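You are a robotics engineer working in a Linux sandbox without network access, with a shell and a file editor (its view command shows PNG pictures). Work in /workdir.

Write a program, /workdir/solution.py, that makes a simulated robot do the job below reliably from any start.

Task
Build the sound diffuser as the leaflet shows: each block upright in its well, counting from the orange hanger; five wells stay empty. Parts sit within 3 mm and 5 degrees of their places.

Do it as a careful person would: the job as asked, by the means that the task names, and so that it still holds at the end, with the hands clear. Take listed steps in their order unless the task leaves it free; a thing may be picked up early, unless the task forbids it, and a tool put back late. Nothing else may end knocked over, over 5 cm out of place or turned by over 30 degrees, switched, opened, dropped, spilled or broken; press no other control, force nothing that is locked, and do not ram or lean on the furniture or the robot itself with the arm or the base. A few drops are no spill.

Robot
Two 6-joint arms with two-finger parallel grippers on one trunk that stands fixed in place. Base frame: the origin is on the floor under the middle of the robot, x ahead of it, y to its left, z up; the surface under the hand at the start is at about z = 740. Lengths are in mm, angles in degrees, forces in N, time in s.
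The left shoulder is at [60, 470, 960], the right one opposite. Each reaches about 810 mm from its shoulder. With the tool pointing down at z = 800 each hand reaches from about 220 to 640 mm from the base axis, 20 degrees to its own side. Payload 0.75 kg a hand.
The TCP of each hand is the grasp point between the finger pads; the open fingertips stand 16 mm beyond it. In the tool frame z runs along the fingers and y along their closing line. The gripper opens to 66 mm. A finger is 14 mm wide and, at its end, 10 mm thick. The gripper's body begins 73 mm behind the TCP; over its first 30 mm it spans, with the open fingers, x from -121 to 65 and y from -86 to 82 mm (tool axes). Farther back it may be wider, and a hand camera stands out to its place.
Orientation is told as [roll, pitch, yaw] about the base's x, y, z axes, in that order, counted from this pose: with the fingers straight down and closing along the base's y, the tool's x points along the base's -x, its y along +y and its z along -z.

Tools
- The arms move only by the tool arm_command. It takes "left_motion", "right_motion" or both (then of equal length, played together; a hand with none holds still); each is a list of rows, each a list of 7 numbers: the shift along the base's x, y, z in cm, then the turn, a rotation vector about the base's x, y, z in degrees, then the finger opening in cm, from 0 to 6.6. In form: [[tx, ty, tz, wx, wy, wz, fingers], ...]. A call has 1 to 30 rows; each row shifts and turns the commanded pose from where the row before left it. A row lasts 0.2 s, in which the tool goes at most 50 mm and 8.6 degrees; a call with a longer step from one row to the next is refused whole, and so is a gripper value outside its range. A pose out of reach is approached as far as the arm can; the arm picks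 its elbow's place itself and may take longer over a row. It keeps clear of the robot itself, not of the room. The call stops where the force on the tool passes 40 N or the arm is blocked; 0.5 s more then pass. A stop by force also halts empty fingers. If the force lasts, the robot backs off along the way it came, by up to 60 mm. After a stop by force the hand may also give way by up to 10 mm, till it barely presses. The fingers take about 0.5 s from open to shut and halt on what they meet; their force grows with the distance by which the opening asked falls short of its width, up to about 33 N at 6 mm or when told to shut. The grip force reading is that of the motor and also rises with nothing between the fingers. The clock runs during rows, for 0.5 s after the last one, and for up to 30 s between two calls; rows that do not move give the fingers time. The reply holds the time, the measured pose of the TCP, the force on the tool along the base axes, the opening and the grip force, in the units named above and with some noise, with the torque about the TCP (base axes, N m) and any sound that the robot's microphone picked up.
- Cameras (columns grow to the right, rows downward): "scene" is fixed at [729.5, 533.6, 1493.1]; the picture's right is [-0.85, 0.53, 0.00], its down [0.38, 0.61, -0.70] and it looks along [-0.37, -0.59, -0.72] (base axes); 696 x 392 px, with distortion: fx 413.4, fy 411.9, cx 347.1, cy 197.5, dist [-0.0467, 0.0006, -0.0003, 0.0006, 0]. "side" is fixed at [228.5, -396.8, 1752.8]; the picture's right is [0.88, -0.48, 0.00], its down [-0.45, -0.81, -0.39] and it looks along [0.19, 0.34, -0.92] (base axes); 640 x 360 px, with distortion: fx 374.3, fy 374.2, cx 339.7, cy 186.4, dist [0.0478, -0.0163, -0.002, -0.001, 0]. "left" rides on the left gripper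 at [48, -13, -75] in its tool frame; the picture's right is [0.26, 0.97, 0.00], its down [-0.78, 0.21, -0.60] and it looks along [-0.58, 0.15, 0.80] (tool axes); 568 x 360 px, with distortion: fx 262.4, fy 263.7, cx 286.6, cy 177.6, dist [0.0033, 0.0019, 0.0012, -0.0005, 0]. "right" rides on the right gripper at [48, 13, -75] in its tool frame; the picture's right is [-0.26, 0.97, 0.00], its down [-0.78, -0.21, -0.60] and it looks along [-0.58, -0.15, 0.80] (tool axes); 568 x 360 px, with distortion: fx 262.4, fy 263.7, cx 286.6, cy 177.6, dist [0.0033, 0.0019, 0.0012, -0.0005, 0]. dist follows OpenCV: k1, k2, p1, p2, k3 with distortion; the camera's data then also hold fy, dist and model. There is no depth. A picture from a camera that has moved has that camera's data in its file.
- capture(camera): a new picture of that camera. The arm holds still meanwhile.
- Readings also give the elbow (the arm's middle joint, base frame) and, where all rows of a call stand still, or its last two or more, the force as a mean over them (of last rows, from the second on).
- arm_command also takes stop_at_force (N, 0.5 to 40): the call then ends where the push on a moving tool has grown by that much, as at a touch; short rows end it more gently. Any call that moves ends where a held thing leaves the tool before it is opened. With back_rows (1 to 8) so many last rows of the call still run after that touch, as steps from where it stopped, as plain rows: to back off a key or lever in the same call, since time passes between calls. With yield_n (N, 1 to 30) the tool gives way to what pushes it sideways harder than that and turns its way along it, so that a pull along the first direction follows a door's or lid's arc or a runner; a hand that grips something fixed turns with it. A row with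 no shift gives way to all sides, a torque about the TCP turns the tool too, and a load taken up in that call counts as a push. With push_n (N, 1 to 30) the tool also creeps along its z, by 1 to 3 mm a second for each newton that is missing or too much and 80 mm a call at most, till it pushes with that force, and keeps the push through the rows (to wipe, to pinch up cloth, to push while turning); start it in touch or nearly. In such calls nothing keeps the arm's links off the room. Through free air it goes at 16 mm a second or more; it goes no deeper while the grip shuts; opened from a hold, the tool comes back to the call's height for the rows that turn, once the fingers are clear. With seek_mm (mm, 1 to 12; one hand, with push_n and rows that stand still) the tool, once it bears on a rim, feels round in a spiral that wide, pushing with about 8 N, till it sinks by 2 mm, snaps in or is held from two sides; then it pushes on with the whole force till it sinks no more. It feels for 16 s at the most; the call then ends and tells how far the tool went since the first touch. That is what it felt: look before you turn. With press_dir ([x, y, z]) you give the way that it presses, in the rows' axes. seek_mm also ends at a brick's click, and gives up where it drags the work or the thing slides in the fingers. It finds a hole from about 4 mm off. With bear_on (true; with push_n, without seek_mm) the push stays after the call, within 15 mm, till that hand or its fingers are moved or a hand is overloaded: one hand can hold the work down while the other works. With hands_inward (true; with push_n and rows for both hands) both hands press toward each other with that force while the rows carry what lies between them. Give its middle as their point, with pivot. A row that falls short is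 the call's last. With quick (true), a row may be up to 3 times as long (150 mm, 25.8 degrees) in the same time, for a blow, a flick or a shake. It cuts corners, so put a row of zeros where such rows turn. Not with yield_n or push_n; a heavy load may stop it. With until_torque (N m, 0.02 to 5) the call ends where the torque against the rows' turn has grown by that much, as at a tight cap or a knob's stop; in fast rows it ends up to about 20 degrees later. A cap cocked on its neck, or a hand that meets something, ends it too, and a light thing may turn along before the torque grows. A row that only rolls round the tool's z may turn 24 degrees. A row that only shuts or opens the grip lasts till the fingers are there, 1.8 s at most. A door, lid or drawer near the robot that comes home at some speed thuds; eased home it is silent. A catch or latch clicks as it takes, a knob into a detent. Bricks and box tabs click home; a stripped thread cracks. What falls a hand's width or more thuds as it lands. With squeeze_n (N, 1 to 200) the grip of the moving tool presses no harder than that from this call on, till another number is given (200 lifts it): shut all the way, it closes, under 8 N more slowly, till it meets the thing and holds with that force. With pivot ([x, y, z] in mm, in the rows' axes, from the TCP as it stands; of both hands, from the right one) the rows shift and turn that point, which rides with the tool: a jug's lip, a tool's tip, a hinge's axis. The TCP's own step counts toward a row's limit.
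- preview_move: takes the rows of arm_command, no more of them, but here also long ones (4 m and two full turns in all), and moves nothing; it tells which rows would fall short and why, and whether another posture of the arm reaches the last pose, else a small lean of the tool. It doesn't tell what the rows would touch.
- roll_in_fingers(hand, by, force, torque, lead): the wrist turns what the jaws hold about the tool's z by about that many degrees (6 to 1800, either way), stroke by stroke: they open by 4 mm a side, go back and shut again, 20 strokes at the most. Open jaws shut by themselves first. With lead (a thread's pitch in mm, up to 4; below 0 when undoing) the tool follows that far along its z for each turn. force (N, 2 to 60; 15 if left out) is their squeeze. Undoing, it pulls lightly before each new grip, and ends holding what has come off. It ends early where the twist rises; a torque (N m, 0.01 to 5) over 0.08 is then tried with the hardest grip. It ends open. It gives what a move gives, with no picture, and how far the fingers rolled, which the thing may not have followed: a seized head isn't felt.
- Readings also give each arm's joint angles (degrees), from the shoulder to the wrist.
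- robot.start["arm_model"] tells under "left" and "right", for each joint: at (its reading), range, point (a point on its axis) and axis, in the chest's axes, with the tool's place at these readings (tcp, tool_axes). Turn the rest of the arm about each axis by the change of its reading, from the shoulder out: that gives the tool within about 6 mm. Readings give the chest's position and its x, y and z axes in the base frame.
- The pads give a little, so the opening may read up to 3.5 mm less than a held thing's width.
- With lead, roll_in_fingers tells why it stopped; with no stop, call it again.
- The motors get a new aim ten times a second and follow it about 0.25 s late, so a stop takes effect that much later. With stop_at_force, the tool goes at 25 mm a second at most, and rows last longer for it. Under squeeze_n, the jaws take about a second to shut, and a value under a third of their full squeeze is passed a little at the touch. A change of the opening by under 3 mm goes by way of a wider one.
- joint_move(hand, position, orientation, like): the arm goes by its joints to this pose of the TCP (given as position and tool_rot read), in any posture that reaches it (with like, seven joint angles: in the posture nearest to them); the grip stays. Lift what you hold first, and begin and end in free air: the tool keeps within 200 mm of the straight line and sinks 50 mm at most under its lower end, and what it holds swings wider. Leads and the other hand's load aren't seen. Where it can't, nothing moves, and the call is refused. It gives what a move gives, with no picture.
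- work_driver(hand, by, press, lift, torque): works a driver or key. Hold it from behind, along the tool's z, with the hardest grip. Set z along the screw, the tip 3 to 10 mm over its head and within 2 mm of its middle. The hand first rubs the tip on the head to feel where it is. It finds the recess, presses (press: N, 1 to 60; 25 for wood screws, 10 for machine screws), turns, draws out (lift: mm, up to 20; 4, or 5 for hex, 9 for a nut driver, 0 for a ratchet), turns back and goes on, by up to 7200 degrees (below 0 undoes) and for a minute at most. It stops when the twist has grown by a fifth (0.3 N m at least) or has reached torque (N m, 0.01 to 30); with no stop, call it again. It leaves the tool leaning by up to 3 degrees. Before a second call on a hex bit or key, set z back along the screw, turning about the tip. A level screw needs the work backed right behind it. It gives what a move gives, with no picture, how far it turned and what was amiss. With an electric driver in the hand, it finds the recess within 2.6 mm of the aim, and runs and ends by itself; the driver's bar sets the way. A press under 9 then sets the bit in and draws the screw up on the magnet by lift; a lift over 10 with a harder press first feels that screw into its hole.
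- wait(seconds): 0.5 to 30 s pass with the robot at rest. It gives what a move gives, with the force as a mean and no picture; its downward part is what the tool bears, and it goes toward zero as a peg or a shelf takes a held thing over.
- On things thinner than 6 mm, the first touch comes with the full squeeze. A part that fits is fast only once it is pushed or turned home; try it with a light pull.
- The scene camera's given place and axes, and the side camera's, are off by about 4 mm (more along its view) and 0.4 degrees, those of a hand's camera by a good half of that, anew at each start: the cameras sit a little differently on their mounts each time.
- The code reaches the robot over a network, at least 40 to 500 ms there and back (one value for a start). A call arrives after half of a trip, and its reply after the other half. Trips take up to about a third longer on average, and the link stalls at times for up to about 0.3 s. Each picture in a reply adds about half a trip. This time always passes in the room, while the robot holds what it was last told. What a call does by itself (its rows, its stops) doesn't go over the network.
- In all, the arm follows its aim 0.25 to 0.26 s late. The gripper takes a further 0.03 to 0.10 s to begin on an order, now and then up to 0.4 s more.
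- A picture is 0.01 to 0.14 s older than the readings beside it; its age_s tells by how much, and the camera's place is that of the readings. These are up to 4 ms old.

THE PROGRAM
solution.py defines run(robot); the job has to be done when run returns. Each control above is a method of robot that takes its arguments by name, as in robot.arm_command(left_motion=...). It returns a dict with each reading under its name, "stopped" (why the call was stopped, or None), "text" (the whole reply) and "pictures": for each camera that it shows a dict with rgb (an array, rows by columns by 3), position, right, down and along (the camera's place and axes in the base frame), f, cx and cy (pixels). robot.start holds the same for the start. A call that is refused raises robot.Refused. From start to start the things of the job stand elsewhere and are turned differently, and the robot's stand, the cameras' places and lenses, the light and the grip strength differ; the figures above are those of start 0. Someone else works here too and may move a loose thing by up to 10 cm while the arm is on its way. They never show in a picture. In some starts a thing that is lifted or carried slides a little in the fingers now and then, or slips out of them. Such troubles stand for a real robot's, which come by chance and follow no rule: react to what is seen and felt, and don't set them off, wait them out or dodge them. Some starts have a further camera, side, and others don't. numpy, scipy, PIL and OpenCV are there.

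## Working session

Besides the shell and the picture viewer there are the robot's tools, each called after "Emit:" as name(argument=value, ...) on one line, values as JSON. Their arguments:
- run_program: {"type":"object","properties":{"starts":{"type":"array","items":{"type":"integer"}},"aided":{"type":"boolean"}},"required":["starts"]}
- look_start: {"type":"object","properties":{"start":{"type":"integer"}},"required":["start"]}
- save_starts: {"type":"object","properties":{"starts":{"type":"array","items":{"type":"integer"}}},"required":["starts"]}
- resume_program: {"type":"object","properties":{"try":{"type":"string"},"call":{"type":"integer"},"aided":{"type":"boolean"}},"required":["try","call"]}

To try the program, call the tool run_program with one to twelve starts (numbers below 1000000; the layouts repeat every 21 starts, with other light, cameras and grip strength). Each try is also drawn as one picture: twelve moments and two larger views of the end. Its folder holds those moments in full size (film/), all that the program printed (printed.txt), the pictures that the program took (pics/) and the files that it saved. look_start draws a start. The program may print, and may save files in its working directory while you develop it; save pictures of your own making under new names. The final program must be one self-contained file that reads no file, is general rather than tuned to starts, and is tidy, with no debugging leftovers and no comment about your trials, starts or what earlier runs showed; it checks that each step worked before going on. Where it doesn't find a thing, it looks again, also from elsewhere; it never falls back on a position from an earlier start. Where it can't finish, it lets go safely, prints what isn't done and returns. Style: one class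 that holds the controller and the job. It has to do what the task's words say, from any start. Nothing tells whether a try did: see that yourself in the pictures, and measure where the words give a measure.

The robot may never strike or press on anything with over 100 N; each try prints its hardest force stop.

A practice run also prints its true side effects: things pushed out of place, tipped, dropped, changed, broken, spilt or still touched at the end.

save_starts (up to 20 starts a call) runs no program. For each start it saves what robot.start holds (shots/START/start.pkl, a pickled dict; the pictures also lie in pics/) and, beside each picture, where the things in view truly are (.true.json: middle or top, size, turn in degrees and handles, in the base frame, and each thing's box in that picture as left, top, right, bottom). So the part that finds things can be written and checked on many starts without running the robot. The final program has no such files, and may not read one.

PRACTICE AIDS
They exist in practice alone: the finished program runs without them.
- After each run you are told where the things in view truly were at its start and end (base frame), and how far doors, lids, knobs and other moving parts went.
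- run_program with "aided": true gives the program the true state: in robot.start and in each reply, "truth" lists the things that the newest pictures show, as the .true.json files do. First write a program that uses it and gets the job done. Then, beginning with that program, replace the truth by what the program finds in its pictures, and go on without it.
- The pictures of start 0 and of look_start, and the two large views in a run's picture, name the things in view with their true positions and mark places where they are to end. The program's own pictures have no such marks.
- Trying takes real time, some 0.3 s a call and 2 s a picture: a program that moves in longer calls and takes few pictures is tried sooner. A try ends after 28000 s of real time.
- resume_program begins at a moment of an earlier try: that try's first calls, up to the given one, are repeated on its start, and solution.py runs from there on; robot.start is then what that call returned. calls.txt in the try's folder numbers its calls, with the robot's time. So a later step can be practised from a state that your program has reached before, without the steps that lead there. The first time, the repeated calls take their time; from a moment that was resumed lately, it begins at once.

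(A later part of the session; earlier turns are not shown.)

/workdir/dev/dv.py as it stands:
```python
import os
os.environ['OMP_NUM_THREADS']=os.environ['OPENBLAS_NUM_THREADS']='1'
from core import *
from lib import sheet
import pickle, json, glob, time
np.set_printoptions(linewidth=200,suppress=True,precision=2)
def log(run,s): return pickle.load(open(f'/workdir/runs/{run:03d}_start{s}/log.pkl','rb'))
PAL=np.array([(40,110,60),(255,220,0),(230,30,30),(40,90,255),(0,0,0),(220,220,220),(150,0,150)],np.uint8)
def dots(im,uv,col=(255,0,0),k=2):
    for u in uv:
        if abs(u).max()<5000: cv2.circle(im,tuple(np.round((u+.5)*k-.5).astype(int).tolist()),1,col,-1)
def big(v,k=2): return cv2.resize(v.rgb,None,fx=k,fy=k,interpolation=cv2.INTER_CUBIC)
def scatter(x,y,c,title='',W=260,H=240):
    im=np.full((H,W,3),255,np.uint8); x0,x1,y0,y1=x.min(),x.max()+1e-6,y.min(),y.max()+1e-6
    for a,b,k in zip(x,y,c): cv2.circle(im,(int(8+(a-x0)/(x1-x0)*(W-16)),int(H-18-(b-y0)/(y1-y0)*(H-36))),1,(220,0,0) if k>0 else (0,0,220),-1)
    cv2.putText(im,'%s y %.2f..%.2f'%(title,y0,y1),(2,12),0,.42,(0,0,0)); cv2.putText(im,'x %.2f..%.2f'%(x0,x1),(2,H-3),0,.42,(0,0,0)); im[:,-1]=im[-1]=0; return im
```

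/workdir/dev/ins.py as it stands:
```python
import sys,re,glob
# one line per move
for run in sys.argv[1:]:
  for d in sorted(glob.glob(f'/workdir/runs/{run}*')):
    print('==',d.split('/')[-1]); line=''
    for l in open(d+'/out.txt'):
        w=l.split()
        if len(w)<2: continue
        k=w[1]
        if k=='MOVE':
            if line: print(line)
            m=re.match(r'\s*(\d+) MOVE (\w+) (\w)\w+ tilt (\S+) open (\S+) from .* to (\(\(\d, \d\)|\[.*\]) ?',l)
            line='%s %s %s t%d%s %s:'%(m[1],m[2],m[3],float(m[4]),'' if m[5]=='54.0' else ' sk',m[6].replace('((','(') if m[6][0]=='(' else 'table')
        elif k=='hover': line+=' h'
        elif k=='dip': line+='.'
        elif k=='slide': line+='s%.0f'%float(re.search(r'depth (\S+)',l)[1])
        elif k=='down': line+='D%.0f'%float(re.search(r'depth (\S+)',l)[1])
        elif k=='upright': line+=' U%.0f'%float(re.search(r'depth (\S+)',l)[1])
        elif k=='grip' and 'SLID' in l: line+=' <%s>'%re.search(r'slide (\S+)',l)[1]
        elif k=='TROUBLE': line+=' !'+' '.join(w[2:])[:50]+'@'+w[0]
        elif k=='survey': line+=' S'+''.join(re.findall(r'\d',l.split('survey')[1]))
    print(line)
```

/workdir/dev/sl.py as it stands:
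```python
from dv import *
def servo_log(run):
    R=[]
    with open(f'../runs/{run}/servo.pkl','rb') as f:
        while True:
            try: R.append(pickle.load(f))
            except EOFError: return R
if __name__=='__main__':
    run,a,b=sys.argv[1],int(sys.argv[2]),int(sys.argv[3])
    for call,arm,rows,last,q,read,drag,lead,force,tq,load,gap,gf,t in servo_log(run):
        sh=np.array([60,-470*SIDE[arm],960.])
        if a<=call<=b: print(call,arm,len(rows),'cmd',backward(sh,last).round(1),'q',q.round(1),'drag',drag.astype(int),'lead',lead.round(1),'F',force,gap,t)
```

Emit:
run_program(starts=[29,31,32,54,34,35,36,37,38,39,40,41])

```text
start 29: the program ran to its end; ended at 2302 s after 1064 calls; force stops 0; side effects: none; picture: runs/022_start29/film.png
truly, at the start (base frame, mm): diffuser block middle [399.0, 249.0, 780.0], turned -177.0 degrees; diffuser block middle [420.0, -250.0, 767.0], turned 28.0 degrees; diffuser block middle [335.0, -312.0, 792.0], turned 35.0 degrees; diffuser block middle [310.0, 61.0, 755.0], turned -180.0 degrees; diffuser block middle [487.0, 218.0, 755.0], turned -60.0 degrees; diffuser block middle [320.0, -1.0, 792.0], turned 160.0 degrees; diffuser block middle [430.0, 318.0, 780.0], turned 39.0 degrees; diffuser block middle [629.0, -151.0, 767.0], turned 165.0 degrees; diffuser block middle [314.0, -110.0, 792.0], turned -16.0 degrees; diffuser block middle [569.0, -236.0, 767.0], turned 175.0 degrees; diffuser block middle [530.0, -130.0, 755.0], turned -139.0 degrees; diffuser block middle [575.0, 218.0, 780.0], turned 104.0 degrees; diffuser block middle [357.0, 182.0, 780.0], turned 69.0 degrees; diffuser block middle [657.0, 297.0, 755.0], turned 12.0 degrees; diffuser block middle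 [674.0, 95.0, 767.0], turned 66.0 degrees; diffuser block middle [389.0, -159.0, 792.0], turned -128.0 degrees
truly, at the end (base frame, mm): diffuser block middle [419.0, 59.0, 798.0], turned -89.0 degrees; diffuser block middle [376.0, 101.0, 785.0], turned -89.0 degrees; diffuser block middle [335.0, -312.0, 792.0], turned 35.0 degrees; diffuser block middle [548.0, -64.0, 773.0], turned -89.0 degrees; diffuser block middle [419.0, 18.0, 773.0], turned -89.0 degrees; diffuser block middle [591.0, -406.0, 792.0], turned 65.0 degrees; diffuser block middle [544.0, 104.0, 798.0], turned 91.0 degrees; diffuser block middle [461.0, 60.0, 785.0], turned -178.0 degrees; diffuser block middle [314.0, -110.0, 792.0], turned -16.0 degrees; diffuser block middle [420.0, -24.0, 785.0], turned -89.0 degrees; diffuser block middle [376.0, 59.0, 773.0], turned -89.0 degrees; diffuser block middle [503.0, 20.0, 798.0], turned 91.0 degrees; diffuser block middle [463.0, -66.0, 798.0], turned 0.0 degrees; diffuser block middle [462.0, -24.0, 773.0], turned -89.0 degrees; diffuser block middle [546.0, 19.0, 785.0], turned 91.0 degrees; diffuser block middle [389.0, -159.0, 792.0], turned -128.0 degrees
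Trouble: the right arm fell short: stopped in row 9 (right hand): the held thing left the tool; the commanded pose is now the measured one.
Trouble: the right arm fell short: stopped in row 9 (right hand): the held thing left the tool; the commanded pose is now the measured one.
Trouble: something on the table has been moved.
Trouble: no arm can move the blue block.
Trouble: no arm can move the blue block.
Trouble: no arm can move the blue block.
Trouble: no arm can move the blue block.
Not done: these wells (row, column) are not filled: {'yellow': [], 'red': [], 'blue': [(4, 3)], 'black': [(0, 3), (1, 1), (2, 0), (3, 4), (4, 2)]}

start 31: the program ran to its end; ended at 1548 s after 793 calls; force stops 0; side effects: none; picture: runs/022_start31/film.png
truly, at the start (base frame, mm): diffuser block middle [323.0, 213.0, 780.0], turned 157.0 degrees; diffuser block middle [396.0, -248.0, 767.0], turned -138.0 degrees; diffuser block middle [496.0, -337.0, 792.0], turned -69.0 degrees; diffuser block middle [334.0, 112.0, 755.0], turned 87.0 degrees; diffuser block middle [392.0, 115.0, 755.0], turned -100.0 degrees; diffuser block middle [627.0, -399.0, 792.0], turned 61.0 degrees; diffuser block middle [317.0, -55.0, 780.0], turned 13.0 degrees; diffuser block middle [345.0, -316.0, 767.0], turned 139.0 degrees; diffuser block middle [398.0, -394.0, 792.0], turned 20.0 degrees; diffuser block middle [594.0, -252.0, 767.0], turned -51.0 degrees; diffuser block middle [557.0, 140.0, 755.0], turned -36.0 degrees; diffuser block middle [457.0, 155.0, 780.0], turned -2.0 degrees; diffuser block middle [710.0, 204.0, 780.0], turned 180.0 degrees; diffuser block middle [664.0, -169.0, 755.0], turned 1.0 degrees; diffuser block middle [534.0, -420.0, 767.0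], turned 93.0 degrees; diffuser block middle [515.0, -260.0, 792.0], turned 170.0 degrees
truly, at the end (base frame, mm): diffuser block middle [464.0, -164.0, 798.0], turned 90.0 degrees; diffuser block middle [422.0, -121.0, 785.0], turned 179.0 degrees; diffuser block middle [548.0, -122.0, 810.0], turned -90.0 degrees; diffuser block middle [507.0, 4.0, 773.0], turned 0.0 degrees; diffuser block middle [549.0, -164.0, 773.0], turned -90.0 degrees; diffuser block middle [507.0, -37.0, 810.0], turned 90.0 degrees; diffuser block middle [507.0, -79.0, 798.0], turned 0.0 degrees; diffuser block middle [464.0, -37.0, 785.0], turned -90.0 degrees; diffuser block middle [423.0, -164.0, 810.0], turned 0.0 degrees; diffuser block middle [381.0, 5.0, 785.0], turned 0.0 degrees; diffuser block middle [423.0, -80.0, 773.0], turned 180.0 degrees; diffuser block middle [423.0, -38.0, 798.0], turned 0.0 degrees; diffuser block middle [549.0, 5.0, 798.0], turned 180.0 degrees; diffuser block middle [465.0, -121.0, 773.0], turned 0.0 degrees; diffuser block middle [549.0, -79.0, 785.0], turned 0.0 degrees; diffuser block middle [465.0, 5.0, 810.0], turned 180.0 degrees
The diffuser is complete.

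start 32: the program ran to its end; ended at 1639 s after 846 calls; force stops 0; side effects: none; picture: runs/022_start32/film.png
truly, at the start (base frame, mm): diffuser block middle [335.0, 155.0, 780.0], turned -103.0 degrees; diffuser block middle [632.0, -237.0, 767.0], turned -116.0 degrees; diffuser block middle [579.0, -404.0, 792.0], turned -44.0 degrees; diffuser block middle [308.0, 14.0, 755.0], turned -74.0 degrees; diffuser block middle [550.0, 175.0, 755.0], turned 172.0 degrees; diffuser block middle [485.0, -368.0, 792.0], turned 12.0 degrees; diffuser block middle [485.0, 174.0, 780.0], turned 156.0 degrees; diffuser block middle [350.0, -209.0, 767.0], turned -132.0 degrees; diffuser block middle [416.0, -271.0, 792.0], turned -168.0 degrees; diffuser block middle [423.0, -188.0, 767.0], turned 175.0 degrees; diffuser block middle [412.0, 139.0, 755.0], turned -16.0 degrees; diffuser block middle [536.0, 255.0, 780.0], turned -107.0 degrees; diffuser block middle [672.0, 120.0, 780.0], turned 9.0 degrees; diffuser block middle [651.0, 38.0, 755.0], turned 152.0 degrees; diffuser block middle [558.0, -226.0, 767.0], turned -3.0 degrees; diffuser block middle [657.0, -60.0, 792.0], turned 81.0 degrees
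truly, at the end (base frame, mm): diffuser block middle [505.0, -30.0, 798.0], turned 179.0 degrees; diffuser block middle [548.0, -29.0, 785.0], turned -91.0 degrees; diffuser block middle [547.0, -72.0, 810.0], turned -1.0 degrees; diffuser block middle [547.0, -114.0, 773.0], turned -91.0 degrees; diffuser block middle [380.0, 15.0, 773.0], turned 89.0 degrees; diffuser block middle [465.0, 56.0, 810.0], turned -91.0 degrees; diffuser block middle [463.0, -113.0, 798.0], turned 90.0 degrees; diffuser block middle [505.0, -114.0, 785.0], turned 179.0 degrees; diffuser block middle [421.0, -112.0, 810.0], turned 89.0 degrees; diffuser block middle [464.0, 14.0, 785.0], turned -90.0 degrees; diffuser block middle [422.0, -28.0, 773.0], turned -90.0 degrees; diffuser block middle [423.0, 14.0, 798.0], turned -1.0 degrees; diffuser block middle [379.0, -70.0, 798.0], turned 0.0 degrees; diffuser block middle [507.0, 55.0, 773.0], turned 90.0 degrees; diffuser block middle [421.0, -70.0, 785.0], turned 88.0 degrees; diffuser block middle [380.0, -27.0, 810.0], turned -1.0 degrees
Trouble: a red block is not where it should be.
The diffuser is complete.

start 54: the program ran to its end; ended at 3105 s after 1252 calls; force stops 0; side effects: block blue on the floor; picture: runs/022_start54/film.png
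truly, at the start (base frame, mm): diffuser block middle [373.0, 204.0, 780.0], turned 172.0 degrees; diffuser block middle [343.0, -196.0, 767.0], turned -46.0 degrees; diffuser block middle [410.0, -236.0, 792.0], turned -98.0 degrees; diffuser block middle [312.0, 125.0, 755.0], turned -27.0 degrees; diffuser block middle [624.0, 173.0, 755.0], turned -16.0 degrees; diffuser block middle [705.0, -216.0, 792.0], turned -155.0 degrees; diffuser block middle [304.0, 38.0, 780.0], turned 152.0 degrees; diffuser block middle [307.0, -72.0, 767.0], turned -88.0 degrees; diffuser block middle [551.0, -349.0, 792.0], turned 105.0 degrees; diffuser block middle [495.0, -262.0, 767.0], turned -70.0 degrees; diffuser block middle [455.0, 207.0, 755.0], turned 59.0 degrees; diffuser block middle [685.0, 89.0, 780.0], turned -160.0 degrees; diffuser block middle [540.0, 201.0, 780.0], turned -157.0 degrees; diffuser block middle [698.0, 242.0, 755.0], turned -25.0 degrees; diffuser block middle [452.0, -132.0, 767.0], turned -101.0 degrees; diffuser block middle [330.0, -316.0, 792.0], turned 172.0 degrees
truly, at the end (base frame, mm): diffuser block middle [464.0, -66.0, 798.0], turned -179.0 degrees; diffuser block middle [463.0, 61.0, 785.0], turned 91.0 degrees; diffuser block middle [410.0, -236.0, 792.0], turned -98.0 degrees; diffuser block middle [549.0, -64.0, 773.0], turned -89.0 degrees; diffuser block middle [378.0, 59.0, 773.0], turned -89.0 degrees; diffuser block middle [705.0, -216.0, 792.0], turned -155.0 degrees; diffuser block middle [571.0, -358.0, 19.0], turned 74.0 degrees; diffuser block middle [547.0, 19.0, 785.0], turned 1.0 degrees; diffuser block middle [551.0, -349.0, 792.0], turned 105.0 degrees; diffuser block middle [377.0, 101.0, 785.0], turned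 -179.0 degrees; diffuser block middle [420.0, 18.0, 773.0], turned 1.0 degrees; diffuser block middle [546.0, 103.0, 798.0], turned -179.0 degrees; diffuser block middle [505.0, 19.0, 798.0], turned -89.0 degrees; diffuser block middle [504.0, 103.0, 773.0], turned 1.0 degrees; diffuser block middle [422.0, -24.0, 785.0], turned -89.0 degrees; diffuser block middle [330.0, -316.0, 792.0], turned 172.0 degrees
Trouble: the right arm fell short: stopped in row 10 (right hand): the held thing left the tool; the commanded pose is now the measured one.
Trouble: a blue block is missing.
Trouble: a blue block is not where it should be.
Trouble: a blue block is missing.
Trouble: a blue block is missing.
Trouble: a blue block is not where it should be.
Trouble: a blue block is not where it should be.
Not done: these wells (row, column) are not filled: {'yellow': [], 'red': [], 'blue': [(4, 3)], 'black': [(0, 3), (1, 1), (2, 0), (3, 4), (4, 2)]}

start 34: the program ran to its end; ended at 1653 s after 820 calls; force stops 0; side effects: none; picture: runs/022_start34/film.png
truly, at the start (base frame, mm): diffuser block middle [303.0, 145.0, 780.0], turned -120.0 degrees; diffuser block middle [307.0, 68.0, 767.0], turned 65.0 degrees; diffuser block middle [354.0, -65.0, 792.0], turned 40.0 degrees; diffuser block middle [409.0, 411.0, 755.0], turned -132.0 degrees; diffuser block middle [498.0, 274.0, 755.0], turned 89.0 degrees; diffuser block middle [551.0, -213.0, 792.0], turned 72.0 degrees; diffuser block middle [535.0, 408.0, 780.0], turned 77.0 degrees; diffuser block middle [495.0, -114.0, 767.0], turned -81.0 degrees; diffuser block middle [476.0, -211.0, 792.0], turned -112.0 degrees; diffuser block middle [652.0, -68.0, 767.0], turned 137.0 degrees;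 diffuser block middle [556.0, 316.0, 755.0], turned 13.0 degrees; diffuser block middle [385.0, 324.0, 780.0], turned -151.0 degrees; diffuser block middle [706.0, 226.0, 780.0], turned -172.0 degrees; diffuser block middle [608.0, 413.0, 755.0], turned 28.0 degrees; diffuser block middle [566.0, -72.0, 767.0], turned 18.0 degrees; diffuser block middle [356.0, -131.0, 792.0], turned 96.0 degrees
truly, at the end (base frame, mm): diffuser block middle [379.0, 79.0, 798.0], turned -90.0 degrees; diffuser block middle [506.0, 37.0, 785.0], turned -179.0 degrees; diffuser block middle [548.0, 79.0, 810.0], turned 90.0 degrees; diffuser block middle [505.0, 205.0, 773.0], turned -180.0 degrees; diffuser block middle [463.0, 78.0, 773.0], turned 180.0 degrees; diffuser block middle [421.0, 36.0, 810.0], turned 180.0 degrees; diffuser block middle [464.0, 36.0, 798.0], turned 90.0 degrees; diffuser block middle [548.0, 121.0, 785.0], turned -90.0 degrees; diffuser block middle [463.0, 206.0, 810.0], turned -90.0 degrees; diffuser block middle [378.0, 205.0, 785.0], turned -180.0 degrees; diffuser block middle [547.0, 36.0, 773.0], turned 0.0 degrees; diffuser block middle [421.0, 163.0, 798.0], turned -90.0 degrees; diffuser block middle [547.0, 206.0, 798.0], turned -180.0 degrees; diffuser block middle [379.0, 163.0, 773.0], turned 0.0 degrees; diffuser block middle [421.0, 79.0, 785.0], turned 90.0 degrees; diffuser block middle [379.0, 121.0, 810.0], turned 90.0 degrees
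Trouble: a black block is not where it should be.
The diffuser is complete.

start 35: the program ran to its end; ended at 1787 s after 812 calls; force stops 0; side effects: none; picture: runs/022_start35/film.png
truly, at the start (base frame, mm): diffuser block middle [402.0, 178.0, 780.0], turned 21.0 degrees; diffuser block middle [324.0, -298.0, 767.0], turned 148.0 degrees; diffuser block middle [419.0, -177.0, 792.0], turned -36.0 degrees; diffuser block middle [306.0, 158.0, 755.0], turned -157.0 degrees; diffuser block middle [394.0, 298.0, 755.0], turned -69.0 degrees; diffuser block middle [341.0, -191.0, 792.0], turned 129.0 degrees; diffuser block middle [575.0, 198.0, 780.0], turned -104.0 degrees; diffuser block middle [515.0, -341.0, 767.0], turned 149.0 degrees; diffuser block middle [409.0, -260.0, 792.0], turned -105.0 degrees; diffuser block middle [319.0, 72.0, 767.0], turned 11.0 degrees; diffuser block middle [532.0, 318.0, 755.0], turned -82.0 degrees; diffuser block middle [470.0, 192.0, 780.0], turned 43.0 degrees; diffuser block middle [684.0, 226.0, 780.0], turned -78.0 degrees; diffuser block middle [620.0, 281.0, 755.0], turned -151.0 degrees; diffuser block middle [650.0, -126.0, 767.0], turned 173.0 degrees; diffuser block middle [310.0, -35.0, 792.0], turned 108.0 degrees
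truly, at the end (base frame, mm): diffuser block middle [377.0, -20.0, 798.0], turned 89.0 degrees; diffuser block middle [503.0, -64.0, 785.0], turned 89.0 degrees; diffuser block middle [463.0, 105.0, 810.0], turned 179.0 degrees; diffuser block middle [420.0, 22.0, 773.0], turned 179.0 degrees; diffuser block middle [506.0, 105.0, 773.0], turned -91.0 degrees; diffuser block middle [378.0, 22.0, 810.0], turned 179.0 degrees; diffuser block middle [504.0, 20.0, 798.0], turned -91.0 degrees; diffuser block middle [419.0, -20.0, 785.0], turned -91.0 degrees; diffuser block middle [419.0, -62.0, 810.0], turned 179.0 degrees; diffuser block middle [546.0, 19.0, 785.0], turned 179.0 degrees; diffuser block middle [461.0, -21.0, 773.0], turned -91.0 degrees; diffuser block middle [420.0, 64.0, 798.0], turned -1.0 degrees; diffuser block middle [461.0, -64.0, 798.0], turned 179.0 degrees; diffuser block middle [379.0, 64.0, 773.0], turned 90.0 degrees; diffuser block middle [462.0, 64.0, 785.0], turned -91.0 degrees; diffuser block middle [504.0, 62.0, 810.0], turned 89.0 degrees
Trouble: a yellow block is not where it should be.
The diffuser is complete.

start 36: the program ran to its end; ended at 1584 s after 779 calls; force stops 0; side effects: none; picture: runs/022_start36/film.png
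truly, at the start (base frame, mm): diffuser block middle [515.0, 268.0, 780.0], turned -179.0 degrees; diffuser block middle [449.0, -274.0, 767.0], turned 76.0 degrees; diffuser block middle [314.0, -381.0, 792.0], turned -4.0 degrees; diffuser block middle [318.0, 199.0, 755.0], turned 90.0 degrees; diffuser block middle [528.0, 192.0, 755.0], turned 108.0 degrees; diffuser block middle [590.0, -207.0, 792.0], turned 26.0 degrees; diffuser block middle [355.0, 296.0, 780.0], turned -21.0 degrees; diffuser block middle [415.0, -186.0, 767.0], turned -164.0 degrees; diffuser block middle [411.0, -338.0, 792.0], turned 85.0 degrees; diffuser block middle [750.0, -324.0, 767.0], turned 89.0 degrees; diffuser block middle [372.0, 133.0, 755.0], turned 20.0 degrees; diffuser block middle [304.0, -90.0, 780.0], turned 63.0 degrees; diffuser block middle [407.0, 207.0, 780.0], turned 0.0 degrees; diffuser block middle [606.0, 120.0, 755.0], turned -84.0 degrees; diffuser block middle [331.0, -206.0, 767.0], turned -27.0 degrees; diffuser block middle [563.0, -286.0, 792.0], turned -134.0 degrees
truly, at the end (base frame, mm): diffuser block middle [506.0, -31.0, 798.0], turned 179.0 degrees; diffuser block middle [380.0, 55.0, 785.0], turned -90.0 degrees; diffuser block middle [380.0, -29.0, 810.0], turned 0.0 degrees; diffuser block middle [507.0, 53.0, 773.0], turned 90.0 degrees; diffuser block middle [464.0, -72.0, 773.0], turned -91.0 degrees; diffuser block middle [547.0, -74.0, 810.0], turned -1.0 degrees; diffuser block middle [463.0, -115.0, 798.0], turned 180.0 degrees; diffuser block middle [505.0, -115.0, 785.0], turned 89.0 degrees; diffuser block middle [464.0, 54.0, 810.0], turned 0.0 degrees; diffuser block middle [548.0, -31.0, 785.0], turned 89.0 degrees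; diffuser block middle [380.0, 12.0, 773.0], turned -1.0 degrees; diffuser block middle [549.0, 53.0, 798.0], turned 180.0 degrees; diffuser block middle [422.0, 12.0, 798.0], turned 90.0 degrees; diffuser block middle [421.0, -31.0, 773.0], turned 179.0 degrees; diffuser block middle [421.0, -72.0, 785.0], turned 0.0 degrees; diffuser block middle [507.0, 11.0, 810.0], turned -90.0 degrees
Trouble: a yellow block is not where it should be.
The diffuser is complete.

start 37: the program ran to its end; ended at 1796 s after 892 calls; force stops 0; side effects: none; picture: runs/022_start37/film.png
truly, at the start (base frame, mm): diffuser block middle [433.0, 266.0, 780.0], turned -138.0 degrees; diffuser block middle [468.0, -146.0, 767.0], turned -144.0 degrees; diffuser block middle [310.0, -84.0, 792.0], turned -151.0 degrees; diffuser block middle [313.0, -4.0, 755.0], turned 135.0 degrees; diffuser block middle [413.0, 357.0, 755.0], turned -103.0 degrees; diffuser block middle [619.0, -166.0, 792.0], turned -4.0 degrees; diffuser block middle [308.0, 65.0, 780.0], turned 53.0 degrees; diffuser block middle [336.0, -223.0, 767.0], turned 153.0 degrees; diffuser block middle [457.0, -300.0, 792.0], turned -52.0 degrees; diffuser block middle [692.0, -285.0, 767.0], turned -86.0 degrees; diffuser block middle [647.0, 106.0, 755.0], turned -80.0 degrees; diffuser block middle [340.0, 324.0, 780.0], turned 125.0 degrees; diffuser block middle [575.0, 253.0, 780.0], turned -79.0 degrees; diffuser block middle [563.0, 181.0, 755.0], turned -90.0 degrees; diffuser block middle [471.0, -229.0, 767.0], turned -62.0 degrees; diffuser block middle [539.0, -293.0, 792.0], turned 99.0 degrees
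truly, at the end (base frame, mm): diffuser block middle [461.0, -65.0, 798.0], turned 89.0 degrees; diffuser block middle [504.0, -65.0, 785.0], turned 90.0 degrees; diffuser block middle [419.0, -65.0, 810.0], turned 89.0 degrees; diffuser block middle [546.0, -66.0, 773.0], turned 89.0 degrees; diffuser block middle [420.0, 19.0, 773.0], turned -91.0 degrees; diffuser block middle [546.0, -24.0, 810.0], turned -1.0 degrees; diffuser block middle [505.0, 18.0, 798.0], turned -90.0 degrees; diffuser block middle [420.0, -22.0, 785.0], turned -91.0 degrees; diffuser block middle [504.0, 61.0, 810.0], turned -91.0 degrees; diffuser block middle [463.0, 61.0, 785.0], turned -1.0 degrees; diffuser block middle [378.0, 62.0, 773.0], turned 179.0 degrees; diffuser block middle [378.0, -23.0, 798.0], turned 180.0 degrees; diffuser block middle [421.0, 62.0, 798.0], turned -1.0 degrees; diffuser block middle [462.0, -23.0, 773.0], turned 179.0 degrees; diffuser block middle [379.0, 105.0, 785.0], turned 89.0 degrees; diffuser block middle [377.0, 20.0, 810.0], turned 179.0 degrees
Trouble: the left arm fell short: stopped in row 10 (left hand): the held thing left the tool; the commanded pose is now the measured one.
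The diffuser is complete.

start 38: the program ran to its end; ended at 1604 s after 810 calls; force stops 0; side effects: none; picture: runs/022_start38/film.png
truly, at the start (base frame, mm): diffuser block middle [365.0, 217.0, 780.0], turned 177.0 degrees; diffuser block middle [508.0, -161.0, 767.0], turned -32.0 degrees; diffuser block middle [337.0, -309.0, 792.0], turned 159.0 degrees; diffuser block middle [501.0, 304.0, 755.0], turned -13.0 degrees; diffuser block middle [341.0, -133.0, 755.0], turned -35.0 degrees; diffuser block middle [589.0, -375.0, 792.0], turned 92.0 degrees; diffuser block middle [470.0, 190.0, 780.0], turned -115.0 degrees; diffuser block middle [382.0, -211.0, 767.0], turned 53.0 degrees; diffuser block middle [615.0, -235.0, 792.0], turned 110.0 degrees; diffuser block middle [314.0, -230.0, 767.0], turned -1.0 degrees; diffuser block middle [597.0, 257.0, 755.0], turned 148.0 degrees; diffuser block middle [588.0, 185.0, 780.0], turned -95.0 degrees; diffuser block middle [327.0, 307.0, 780.0], turned 113.0 degrees; diffuser block middle [653.0, 130.0, 755.0], turned -145.0 degrees; diffuser block middle [313.0, 56.0, 767.0], turned -113.0 degrees; diffuser block middle [644.0, -23.0, 792.0], turned 100.0 degrees
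truly, at the end (base frame, mm): diffuser block middle [464.0, -67.0, 798.0], turned 89.0 degrees; diffuser block middle [549.0, 17.0, 785.0], turned 0.0 degrees; diffuser block middle [421.0, -67.0, 810.0], turned 179.0 degrees; diffuser block middle [508.0, 101.0, 773.0], turned -91.0 degrees; diffuser block middle [548.0, -68.0, 773.0], turned 180.0 degrees; diffuser block middle [380.0, 18.0, 810.0], turned 179.0 degrees; diffuser block middle [549.0, 101.0, 798.0], turned -91.0 degrees; diffuser block middle [465.0, 60.0, 785.0], turned 180.0 degrees; diffuser block middle [547.0, -26.0, 810.0], turned 89.0 degrees; diffuser block middle [505.0, -68.0, 785.0], turned -1.0 degrees; diffuser block middle [464.0, -25.0, 773.0], turned 90.0 degrees; diffuser block middle [507.0, 17.0, 798.0], turned 179.0 degrees; diffuser block middle [423.0, 60.0, 798.0], turned 89.0 degrees; diffuser block middle [381.0, 60.0, 773.0], turned -90.0 degrees; diffuser block middle [421.0, -24.0, 785.0], turned 179.0 degrees; diffuser block middle [506.0, 59.0, 810.0], turned 89.0 degrees
Trouble: the right arm fell short: stopped in row 10 (right hand): the held thing left the tool; the commanded pose is now the measured one.
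The diffuser is complete.

start 39: the program ran to its end; ended at 1576 s after 822 calls; force stops 0; side effects: none; picture: runs/022_start39/film.png
truly, at the start (base frame, mm): diffuser block middle [346.0, 229.0, 780.0], turned -40.0 degrees; diffuser block middle [335.0, -246.0, 767.0], turned 15.0 degrees; diffuser block middle [331.0, -312.0, 792.0], turned -99.0 degrees; diffuser block middle [407.0, 146.0, 755.0], turned -81.0 degrees; diffuser block middle [308.0, -111.0, 755.0], turned -153.0 degrees; diffuser block middle [598.0, -290.0, 792.0], turned 157.0 degrees; diffuser block middle [672.0, 213.0, 780.0], turned -86.0 degrees; diffuser block middle [491.0, -316.0, 767.0], turned -69.0 degrees; diffuser block middle [720.0, -312.0, 792.0], turned 69.0 degrees; diffuser block middle [328.0, -429.0, 767.0], turned 6.0 degrees; diffuser block middle [314.0, -19.0, 755.0], turned 175.0 degrees; diffuser block middle [686.0, 144.0, 780.0], turned 88.0 degrees; diffuser block middle [614.0, 122.0, 780.0], turned -33.0 degrees; diffuser block middle [517.0, 117.0, 755.0], turned 41.0 degrees; diffuser block middle [596.0, -427.0, 767.0], turned 168.0 degrees; diffuser block middle [387.0, -429.0, 792.0], turned 103.0 degrees
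truly, at the end (base frame, mm): diffuser block middle [506.0, -82.0, 798.0], turned -91.0 degrees; diffuser block middle [465.0, -39.0, 785.0], turned 178.0 degrees; diffuser block middle [548.0, -125.0, 810.0], turned -91.0 degrees; diffuser block middle [422.0, -80.0, 773.0], turned 179.0 degrees; diffuser block middle [547.0, -166.0, 773.0], turned 179.0 degrees; diffuser block middle [506.0, -40.0, 810.0], turned 179.0 degrees; diffuser block middle [463.0, -165.0, 798.0], turned 179.0 degrees; diffuser block middle [549.0, -82.0, 785.0], turned 179.0 degrees; diffuser block middle [379.0, -80.0, 810.0], turned 179.0 degrees; diffuser block middle [381.0, 5.0, 785.0], turned 89.0 degrees; diffuser block middle [381.0, -38.0, 773.0], turned 179.0 degrees; diffuser block middle [378.0, -122.0, 798.0], turned -1.0 degrees; diffuser block middle [422.0, -38.0, 798.0], turned -91.0 degrees; diffuser block middle [507.0, 2.0, 773.0], turned -91.0 degrees; diffuser block middle [421.0, -122.0, 785.0], turned 179.0 degrees; diffuser block middle [420.0, -165.0, 810.0], turned 89.0 degrees
The diffuser is complete.

start 40: the program ran to its end; ended at 1877 s after 860 calls; force stops 0; side effects: none; picture: runs/022_start40/film.png
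truly, at the start (base frame, mm): diffuser block middle [570.0, 279.0, 780.0], turned 142.0 degrees; diffuser block middle [514.0, -144.0, 767.0], turned 126.0 degrees; diffuser block middle [336.0, -155.0, 792.0], turned -70.0 degrees; diffuser block middle [472.0, 257.0, 755.0], turned 163.0 degrees; diffuser block middle [369.0, 189.0, 755.0], turned 120.0 degrees; diffuser block middle [675.0, -144.0, 792.0], turned -7.0 degrees; diffuser block middle [305.0, -5.0, 780.0], turned -152.0 degrees; diffuser block middle [410.0, -141.0, 767.0], turned -145.0 degrees; diffuser block middle [306.0, -86.0, 792.0], turned 161.0 degrees; diffuser block middle [428.0, -235.0, 767.0], turned -109.0 degrees; diffuser block middle [324.0, 285.0, 755.0], turned 40.0 degrees; diffuser block middle [401.0, 258.0, 780.0], turned -85.0 degrees; diffuser block middle [673.0, 121.0, 780.0], turned -33.0 degrees; diffuser block middle [473.0, 171.0, 755.0], turned 80.0 degrees; diffuser block middle [602.0, -231.0, 767.0], turned 57.0 degrees; diffuser block middle [432.0, -304.0, 792.0], turned 32.0 degrees
truly, at the end (base frame, mm): diffuser block middle [503.0, 20.0, 798.0], turned 178.0 degrees; diffuser block middle [418.0, -19.0, 785.0], turned 178.0 degrees; diffuser block middle [463.0, 105.0, 810.0], turned -2.0 degrees; diffuser block middle [378.0, 66.0, 773.0], turned 178.0 degrees; diffuser block middle [506.0, 103.0, 773.0], turned 88.0 degrees; diffuser block middle [543.0, -24.0, 810.0], turned 88.0 degrees; diffuser block middle [458.0, -63.0, 798.0], turned 88.0 degrees; diffuser block middle [501.0, -64.0, 785.0], turned 88.0 degrees; diffuser block middle [504.0, 61.0, 810.0], turned 178.0 degrees; diffuser block middle [462.0, 64.0, 785.0], turned -2.0 degrees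; diffuser block middle [542.0, -66.0, 773.0], turned 178.0 degrees; diffuser block middle [548.0, 103.0, 798.0], turned -92.0 degrees; diffuser block middle [420.0, 64.0, 798.0], turned -2.0 degrees; diffuser block middle [419.0, 22.0, 773.0], turned -2.0 degrees; diffuser block middle [379.0, 108.0, 785.0], turned 88.0 degrees; diffuser block middle [376.0, 24.0, 810.0], turned 88.0 degrees
Trouble: a yellow block is not where it should be.
The diffuser is complete.

start 41: the program ran to its end; ended at 2732 s after 1292 calls; force stops 0; side effects: none; picture: runs/022_start41/film.png
truly, at the start (base frame, mm): diffuser block middle [356.0, 123.0, 780.0], turned -1.0 degrees; diffuser block middle [429.0, -260.0, 767.0], turned -5.0 degrees; diffuser block middle [666.0, -309.0, 792.0], turned 27.0 degrees; diffuser block middle [434.0, 289.0, 755.0], turned -20.0 degrees; diffuser block middle [561.0, 313.0, 755.0], turned -28.0 degrees; diffuser block middle [399.0, -181.0, 792.0], turned -137.0 degrees; diffuser block middle [575.0, 243.0, 780.0], turned -117.0 degrees; diffuser block middle [498.0, -95.0, 767.0], turned -97.0 degrees; diffuser block middle [352.0, 9.0, 792.0], turned 132.0 degrees; diffuser block middle [567.0, -304.0, 767.0], turned -59.0 degrees; diffuser block middle [583.0, -95.0, 755.0], turned -34.0 degrees; diffuser block middle [734.0, 335.0, 780.0], turned -7.0 degrees; diffuser block middle [500.0, 261.0, 780.0], turned -87.0 degrees; diffuser block middle [637.0, 344.0, 755.0], turned -33.0 degrees; diffuser block middle [699.0, -218.0, 767.0], turned 158.0 degrees; diffuser block middle [618.0, -166.0, 792.0], turned -97.0 degrees
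truly, at the end (base frame, mm): diffuser block middle [475.0, 108.0, 798.0], turned 1.0 degrees; diffuser block middle [517.0, 108.0, 785.0], turned -89.0 degrees; diffuser block middle [516.0, 150.0, 810.0], turned 1.0 degrees; diffuser block middle [558.0, 150.0, 773.0], turned 1.0 degrees; diffuser block middle [475.0, 66.0, 773.0], turned 90.0 degrees; diffuser block middle [603.0, 25.0, 810.0], turned -89.0 degrees; diffuser block middle [434.0, 22.0, 798.0], turned -90.0 degrees; diffuser block middle [561.0, -18.0, 785.0], turned -88.0 degrees; diffuser block middle [477.0, -19.0, 810.0], turned 91.0 degrees; diffuser block middle [602.0, 67.0, 785.0], turned 1.0 degrees; diffuser block middle [602.0, -17.0, 773.0], turned -89.0 degrees; diffuser block middle [518.0, -18.0, 798.0], turned -89.0 degrees; diffuser block middle [560.0, 66.0, 798.0], turned -89.0 degrees; diffuser block middle [517.0, 24.0, 773.0], turned -89.0 degrees; diffuser block middle [432.0, 149.0, 785.0], turned -89.0 degrees; diffuser block middle [433.0, 65.0, 810.0], turned 0.0 degrees
Trouble: something on the table has been moved.
Trouble: something on the table has been moved.
Trouble: something on the table has been moved.
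Trouble: something on the table has been moved.
The diffuser is complete.
```

```bash
cd /workdir/dev; python ins.py 022 | grep "==\|!" | cut -c1-260; for s in 29 54 37 38; do echo $s; grep -B7 "TROUBLE.*left the tool" ../runs/022_start$s/out.txt | grep -v "strangers\|TEXT\|TROUBLE" | cut -c1-170; done
```

```text
== 022_start29
532 blue r t45 (4, 3): !the right arm fell short: stopped in row 9 (right @543 S5555
602 blue r t40 (4, 3): !the right arm fell short: stopped in row 9 (right @613 S5555
730 red l t35 sk table: !something on the table has been moved@733 S5555
851 blue l t35 (1, 2): h..s7 U12 !no arm can move the blue block@878 S5555 !no arm can move the blue block@938 S5555 !no arm can move the blue block@997 S5555 !no arm can move the blue block@1056
== 022_start31
== 022_start32
402 red r t25 (4, 0): !a red block is not where it should be@407 S5555
== 022_start34
645 black r t0 table: !a black block is not where it should be@651 S5555
== 022_start35
155 yellow l t30 (2, 3): !a yellow block is not where it should be@162 S5555
== 022_start36
171 yellow l t20 (3, 2): !a yellow block is not where it should be@178 S5555
== 022_start37
251 yellow l t45 sk (4, 1): !the left arm fell short: stopped in row 10 (left h@262 S5555
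== 022_start38
634 black r t15 (4, 2): !the right arm fell short: stopped in row 10 (right@644 S5555
== 022_start39
== 022_start40
179 yellow l t10 (1, 0): !a yellow block is not where it should be@184 S5555
== 022_start41
377 red r t10 table: !something on the table has been moved@388 S5555
525 red r t0 table: !something on the table has been moved@528 S5555
588 red r t0 table: !something on the table has been moved@600 S5554 S5554 S5555
1073 black r t0 table: !something on the table has been moved@1075 S5555
== 022_start54
94 blue r t5 table: !the right arm fell short: stopped in row 10 (right@103 S5545 S5545 S5545
623 blue l t47 (3, 1): <2.1> <2.1> h.s6D10 U12 !a blue block is missing@654 S5555
713 blue r t5 (4, 3): !a blue block is not where it should be@719 S5545 S5545 S5545 !a blue block is missing@847 S5545 S5545 S5545 !a blue block is missing@977 S5545 S5545 S5555
1105 blue r t5 (4, 3): !a blue block is not where it should be@1111 S5545 S5545 S5555
1238 blue r t5 (4, 3): !a blue block is not where it should be@1244
29
 532   hold 0 [8.7]
 538   confirm [-0.7 -0.3  0.2  0.  -0.  -0.3] 53 59 1.00
 539    settle [0.9 0.6 3.2] [ 0.1 -0.3  0.3] F [-1.3 -0.1  3. ]
 540    settle [0.7 0.  1.2] [-0.1 -0.2  0.2] F [-4.  -1.8  2.8]
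 542   gripped 37.2 lies [-0.2  0.7 -0.6  0.3  0.1  0.1] fit [ 0.7 -0.4 -0.1 -0.2 -0.4  0.1] 56 58
--
 602 MOVE blue right tilt 40.0 open 54.0 from [655. -88.] 54 to ((4, 3), array([-1,  1])) 1 cost 0.8
 602   hold 0 [7.3]
 608   confirm [-0.6 -0.3 -0.1  0.  -0.   0.3] 58 63 1.00
 609    settle [0.3 1.6 2.8] [ 0.4 -0.2 -0.1] F [-11.9  -5.7   3.6]
 612   gripped 37.1 lies [ 2.  -1.5  2.3 -0.1 -0.8 -0.1] fit [ 0.7  0.1 -0.4  0.1 -0.4  0.2] 49 54
54
  94 MOVE blue right tilt 5.0 open 54.0 from [307.  40.] 62 to [ 464. -352.] -2 cost 0.1
  94   hold 6 [0.3 0.3 0.3 0.3]
  98   confirm [-0.3 -0.1  0.3 -0.   0.   0.4] 105 112 1.00
  99    settle [-0.6  0.8  2.2] [ 0.4 -0.1  0. ] F [0.8 2.4 3.1]
 102   gripped 37.0 lies [-0.2  0.7 -1.3 -0.1 -0.1  0.1] fit [-0.1  0.3  0.1 -0.1  0.2 -0.2] 80 82
37
 251   hold 0 [10.8]
 256   confirm [-0.7  2.2  0.3 -0.  -0.  -0.1] 64 75 1.00
 257    settle [2.5 0.9 4.1] [-0.3 -0.5  0.2] F [-6.6  2.4  3.7]
 258    settle [ 1.1 -0.7  2.8] [-0.  -0.4  0.3] F [-0.9  0.6  3.2]
 261   gripped 37.4 lies [ 0.6 -1.1 -2.2 -0.   0.2 -0.1] fit [ 3.4  1.9 -0.8  0.  -1.4  0.4] 46 55
38
 634 MOVE black right tilt 15.0 open 54.0 from [ 474. -348.] 36 to ((4, 2), array([-1,  1])) 89 cost 0.1
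 634   hold 0 [1.1]
 640   confirm [-0.3  0.1  0.2  0.  -0.   0.3] 98 98 1.00
 641    settle [ 0.2 -0.1 -0.7] [-0.  -0.1 -0.1] F [0.8 0.1 4.1]
 643   gripped 37.4 lies [-1.3  0.4 -1.2 -0.  -0.  -0.1] fit [-0.6 -0.2  0.6 -0.  -0.1 -0.1] 93 94
```

```bash
cd /workdir/dev; python - <<'E'
from sl import *
for run,c in (('022_start29',543),('022_start29',613),('022_start54',103),('022_start37',262),('022_start38',644)):
  for call,arm,rows,last,q,read,drag,lead,force,tq,load,gap,gf,t in servo_log(run):
    if c-2<=call<=c+1: print(run[-2:],call,arm,len(rows),'read',read[:3,3].round(),'gap',gap,'gf',gf,'t',t,'F',force,'dz',rows[:,2].round(1))
E
grep -h "TEXT" ../runs/022_start*/out.txt | sed 's/.*| //' | cut -c1-330 | sed 's/"\(left\|right\) joints allow[^"]*",//'; grep -h "found blue.*True" ../runs/022_start29/out.txt | awk '$1>600 && $1<900' | grep -v "\[ *-\?0\. *-\?0\. *1\.\]" | cut -c1-120; grep MOVE ../runs/022_start29/out.txt | tail -12 | cut -c1-130
```

```text
29 541 right 4 read [647. -86. 812.] gap 37.2 gf 25.2 t 1068.1 F [-7.2 -4.3  2.9] dz [0. 0. 0. 0.]
29 543 right 10 read [648. -86. 927.] gap 28.0 gf 0.0 t 1071.1 F [6.3 4.1 3. ] dz [2.1 1.6 1.6 2.  2.2 2.2 2.  1.6 1.  0.3]
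29 544 right 4 read [648. -86. 926.] gap 28.0 gf 0.1 t 1072.5 F [5.4 4.2 3.3] dz [0. 0. 0. 0.]
29 611 right 4 read [639. -98. 815.] gap 37.1 gf 25.6 t 1220.9 F [-13.3  -6.2   3.8] dz [0. 0. 0. 0.]
29 613 right 10 read [642. -99. 929.] gap 28.2 gf 0.1 t 1223.6 F [3.7 2.7 3.7] dz [ 2.6  1.   1.6  2.   2.2  2.2  2.   1.6 -0.7  0.3]
29 614 right 4 read [642. -99. 928.] gap 28.2 gf 0.0 t 1225.1 F [2.7 1.7 1.9] dz [0. 0. 0. 0.]
54 101 right 4 read [303.  37. 810.] gap 37.0 gf 22.0 t 261.6 F [-2.1 -4.8  3. ] dz [0. 0. 0. 0.]
54 103 right 10 read [303.  41. 930.] gap 27.8 gf 0.1 t 265.2 F [2.1 4.3 2.5] dz [ 2.3  1.   1.5  1.9  2.2  2.2  2.   1.5  1.  -1. ]
54 104 right 4 read [303.  41. 929.] gap 27.8 gf 0.0 t 267.0 F [2.3 3.4 3.3] dz [0. 0. 0. 0.]
37 260 left 4 read [635. 103. 761.] gap 37.4 gf 24.9 t 539.4 F [-12.6   6.4   4. ] dz [0. 0. 0. 0.]
37 262 left 10 read [636. 105. 895.] gap 28.1 gf 0.1 t 542.9 F [-1.6  0.8  0.3] dz [1.4 1.  1.5 1.9 2.7 2.2 2.  1.6 1.  0.3]
37 263 left 4 read [636. 105. 895.] gap 28.1 gf 0.0 t 544.4 F [-1.   0.5  0.4] dz [0. 0. 0. 0.]
38 642 right 4 read [ 468. -349.  842.] gap 37.4 gf 26.0 t 1243.2 F [1.6 1.3 3.4] dz [0. 0. 0. 0.]
38 644 right 10 read [ 468. -346.  973.] gap 28.3 gf 0.1 t 1246.3 F [0.  0.1 2.9] dz [1.8 1.  1.6 2.  2.2 2.2 2.  1.6 1.  0.3]
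38 645 right 4 read [ 468. -346.  973.] gap 28.3 gf 0.0 t 1247.7 F [ 0.7 -0.2  3.7] dz [0. 0. 0. 0.]
[ 'stopped in row 9 (right hand): the held thing left the tool; the commanded pose is now the measured one']
[ 'stopped in row 9 (right hand): the held thing left the tool; the commanded pose is now the measured one']
[ 'stopped in row 10 (left hand): the held thing left the tool; the commanded pose is now the measured one']
[ 'stopped in row 10 (right hand): the held thing left the tool; the commanded pose is now the measured one']
[ 'heard: thud, thud, thud', 'stopped in row 10 (right hand): the held thing left the tool; the commanded pose is now the measured one']
 672   found blue [611.8 -63.1 780.1] [-0.7  0.5  0.5] [533   2] True
 672   found blue [ 599.7 -671.9  761.2] [-1.  -0.   0.1] [186  65] True
 672   found blue [ 586.7 -666.6  764.9] [-1.  -0.1  0.1] [164  64] True
 672   found blue [ 586.9 -642.6  779.6] [-0.6 -0.3  0.7] [164  63] True
 672   found blue [ 550.8 -687.9  777.3] [-0.9  0.4 -0.1] [94 53] True
 792   found blue [627.7 -35.  766.6] [-1.  -0.   0.2] [326   0] True
 792   found blue [ 389.6 -568.3  773.5] [-0.1 -0.1  1. ] [126  21] True
 792   found blue [ 584.6 -651.3  772. ] [-0.8 -0.4 -0.5] [115  39] True
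 792   found blue [ 603.3 -662.3  762.8] [-0.9  0.4  0.1] [121  37] True
 443 MOVE blue left tilt 25.0 open 54.0 from [437. 322.] -51 to ((0, 0), array([1, 1])) 1 cost 0.2
 469 MOVE blue left tilt 10.0 open 54.0 from [407. 253.] -86 to ((3, 1), array([-1, -1])) 1 cost 0.1
 495 MOVE blue right tilt 40.0 open 54.0 from [365. 187.] 71 to ((2, 4), array([-1,  1])) 1 cost 0.9
 532 MOVE blue right tilt 45.0 open 54.0 from [668. -75.] 53 to ((4, 3), array([-1,  1])) 1 cost 0.9
 602 MOVE blue right tilt 40.0 open 54.0 from [655. -88.] 54 to ((4, 3), array([-1,  1])) 1 cost 0.8
 672 MOVE yellow right tilt -20.0 open 54.0 from [556. -60.] -179 to [ 504. -288.] 92 cost 1.5
 691 MOVE red right tilt 20.0 open 54.0 from [514. -61.] 1 to [ 596. -252.] 52 cost 0.3
 711 MOVE blue left tilt 35.0 open 54.0 from [512.  24.] 1 to [556. 304.] 26 cost 0.6
 730 MOVE red left tilt 35.0 open 59.0 from [557.  24.] -9 to [476. 272.] 12 cost 7.9
 792 MOVE yellow right tilt 35.0 open 54.0 from [ 502. -288.] -88 to ((0, 4), array([-1,  1])) 91 cost 1.1
 822 MOVE red right tilt 20.0 open 54.0 from [ 596. -249.] -39 to ((1, 4), array([ 1, -1])) 1 cost 0.2
 851 MOVE blue left tilt 35.0 open 54.0 from [555. 305.] 24 to ((1, 2), array([-1, -1])) 1 cost 0.5
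```

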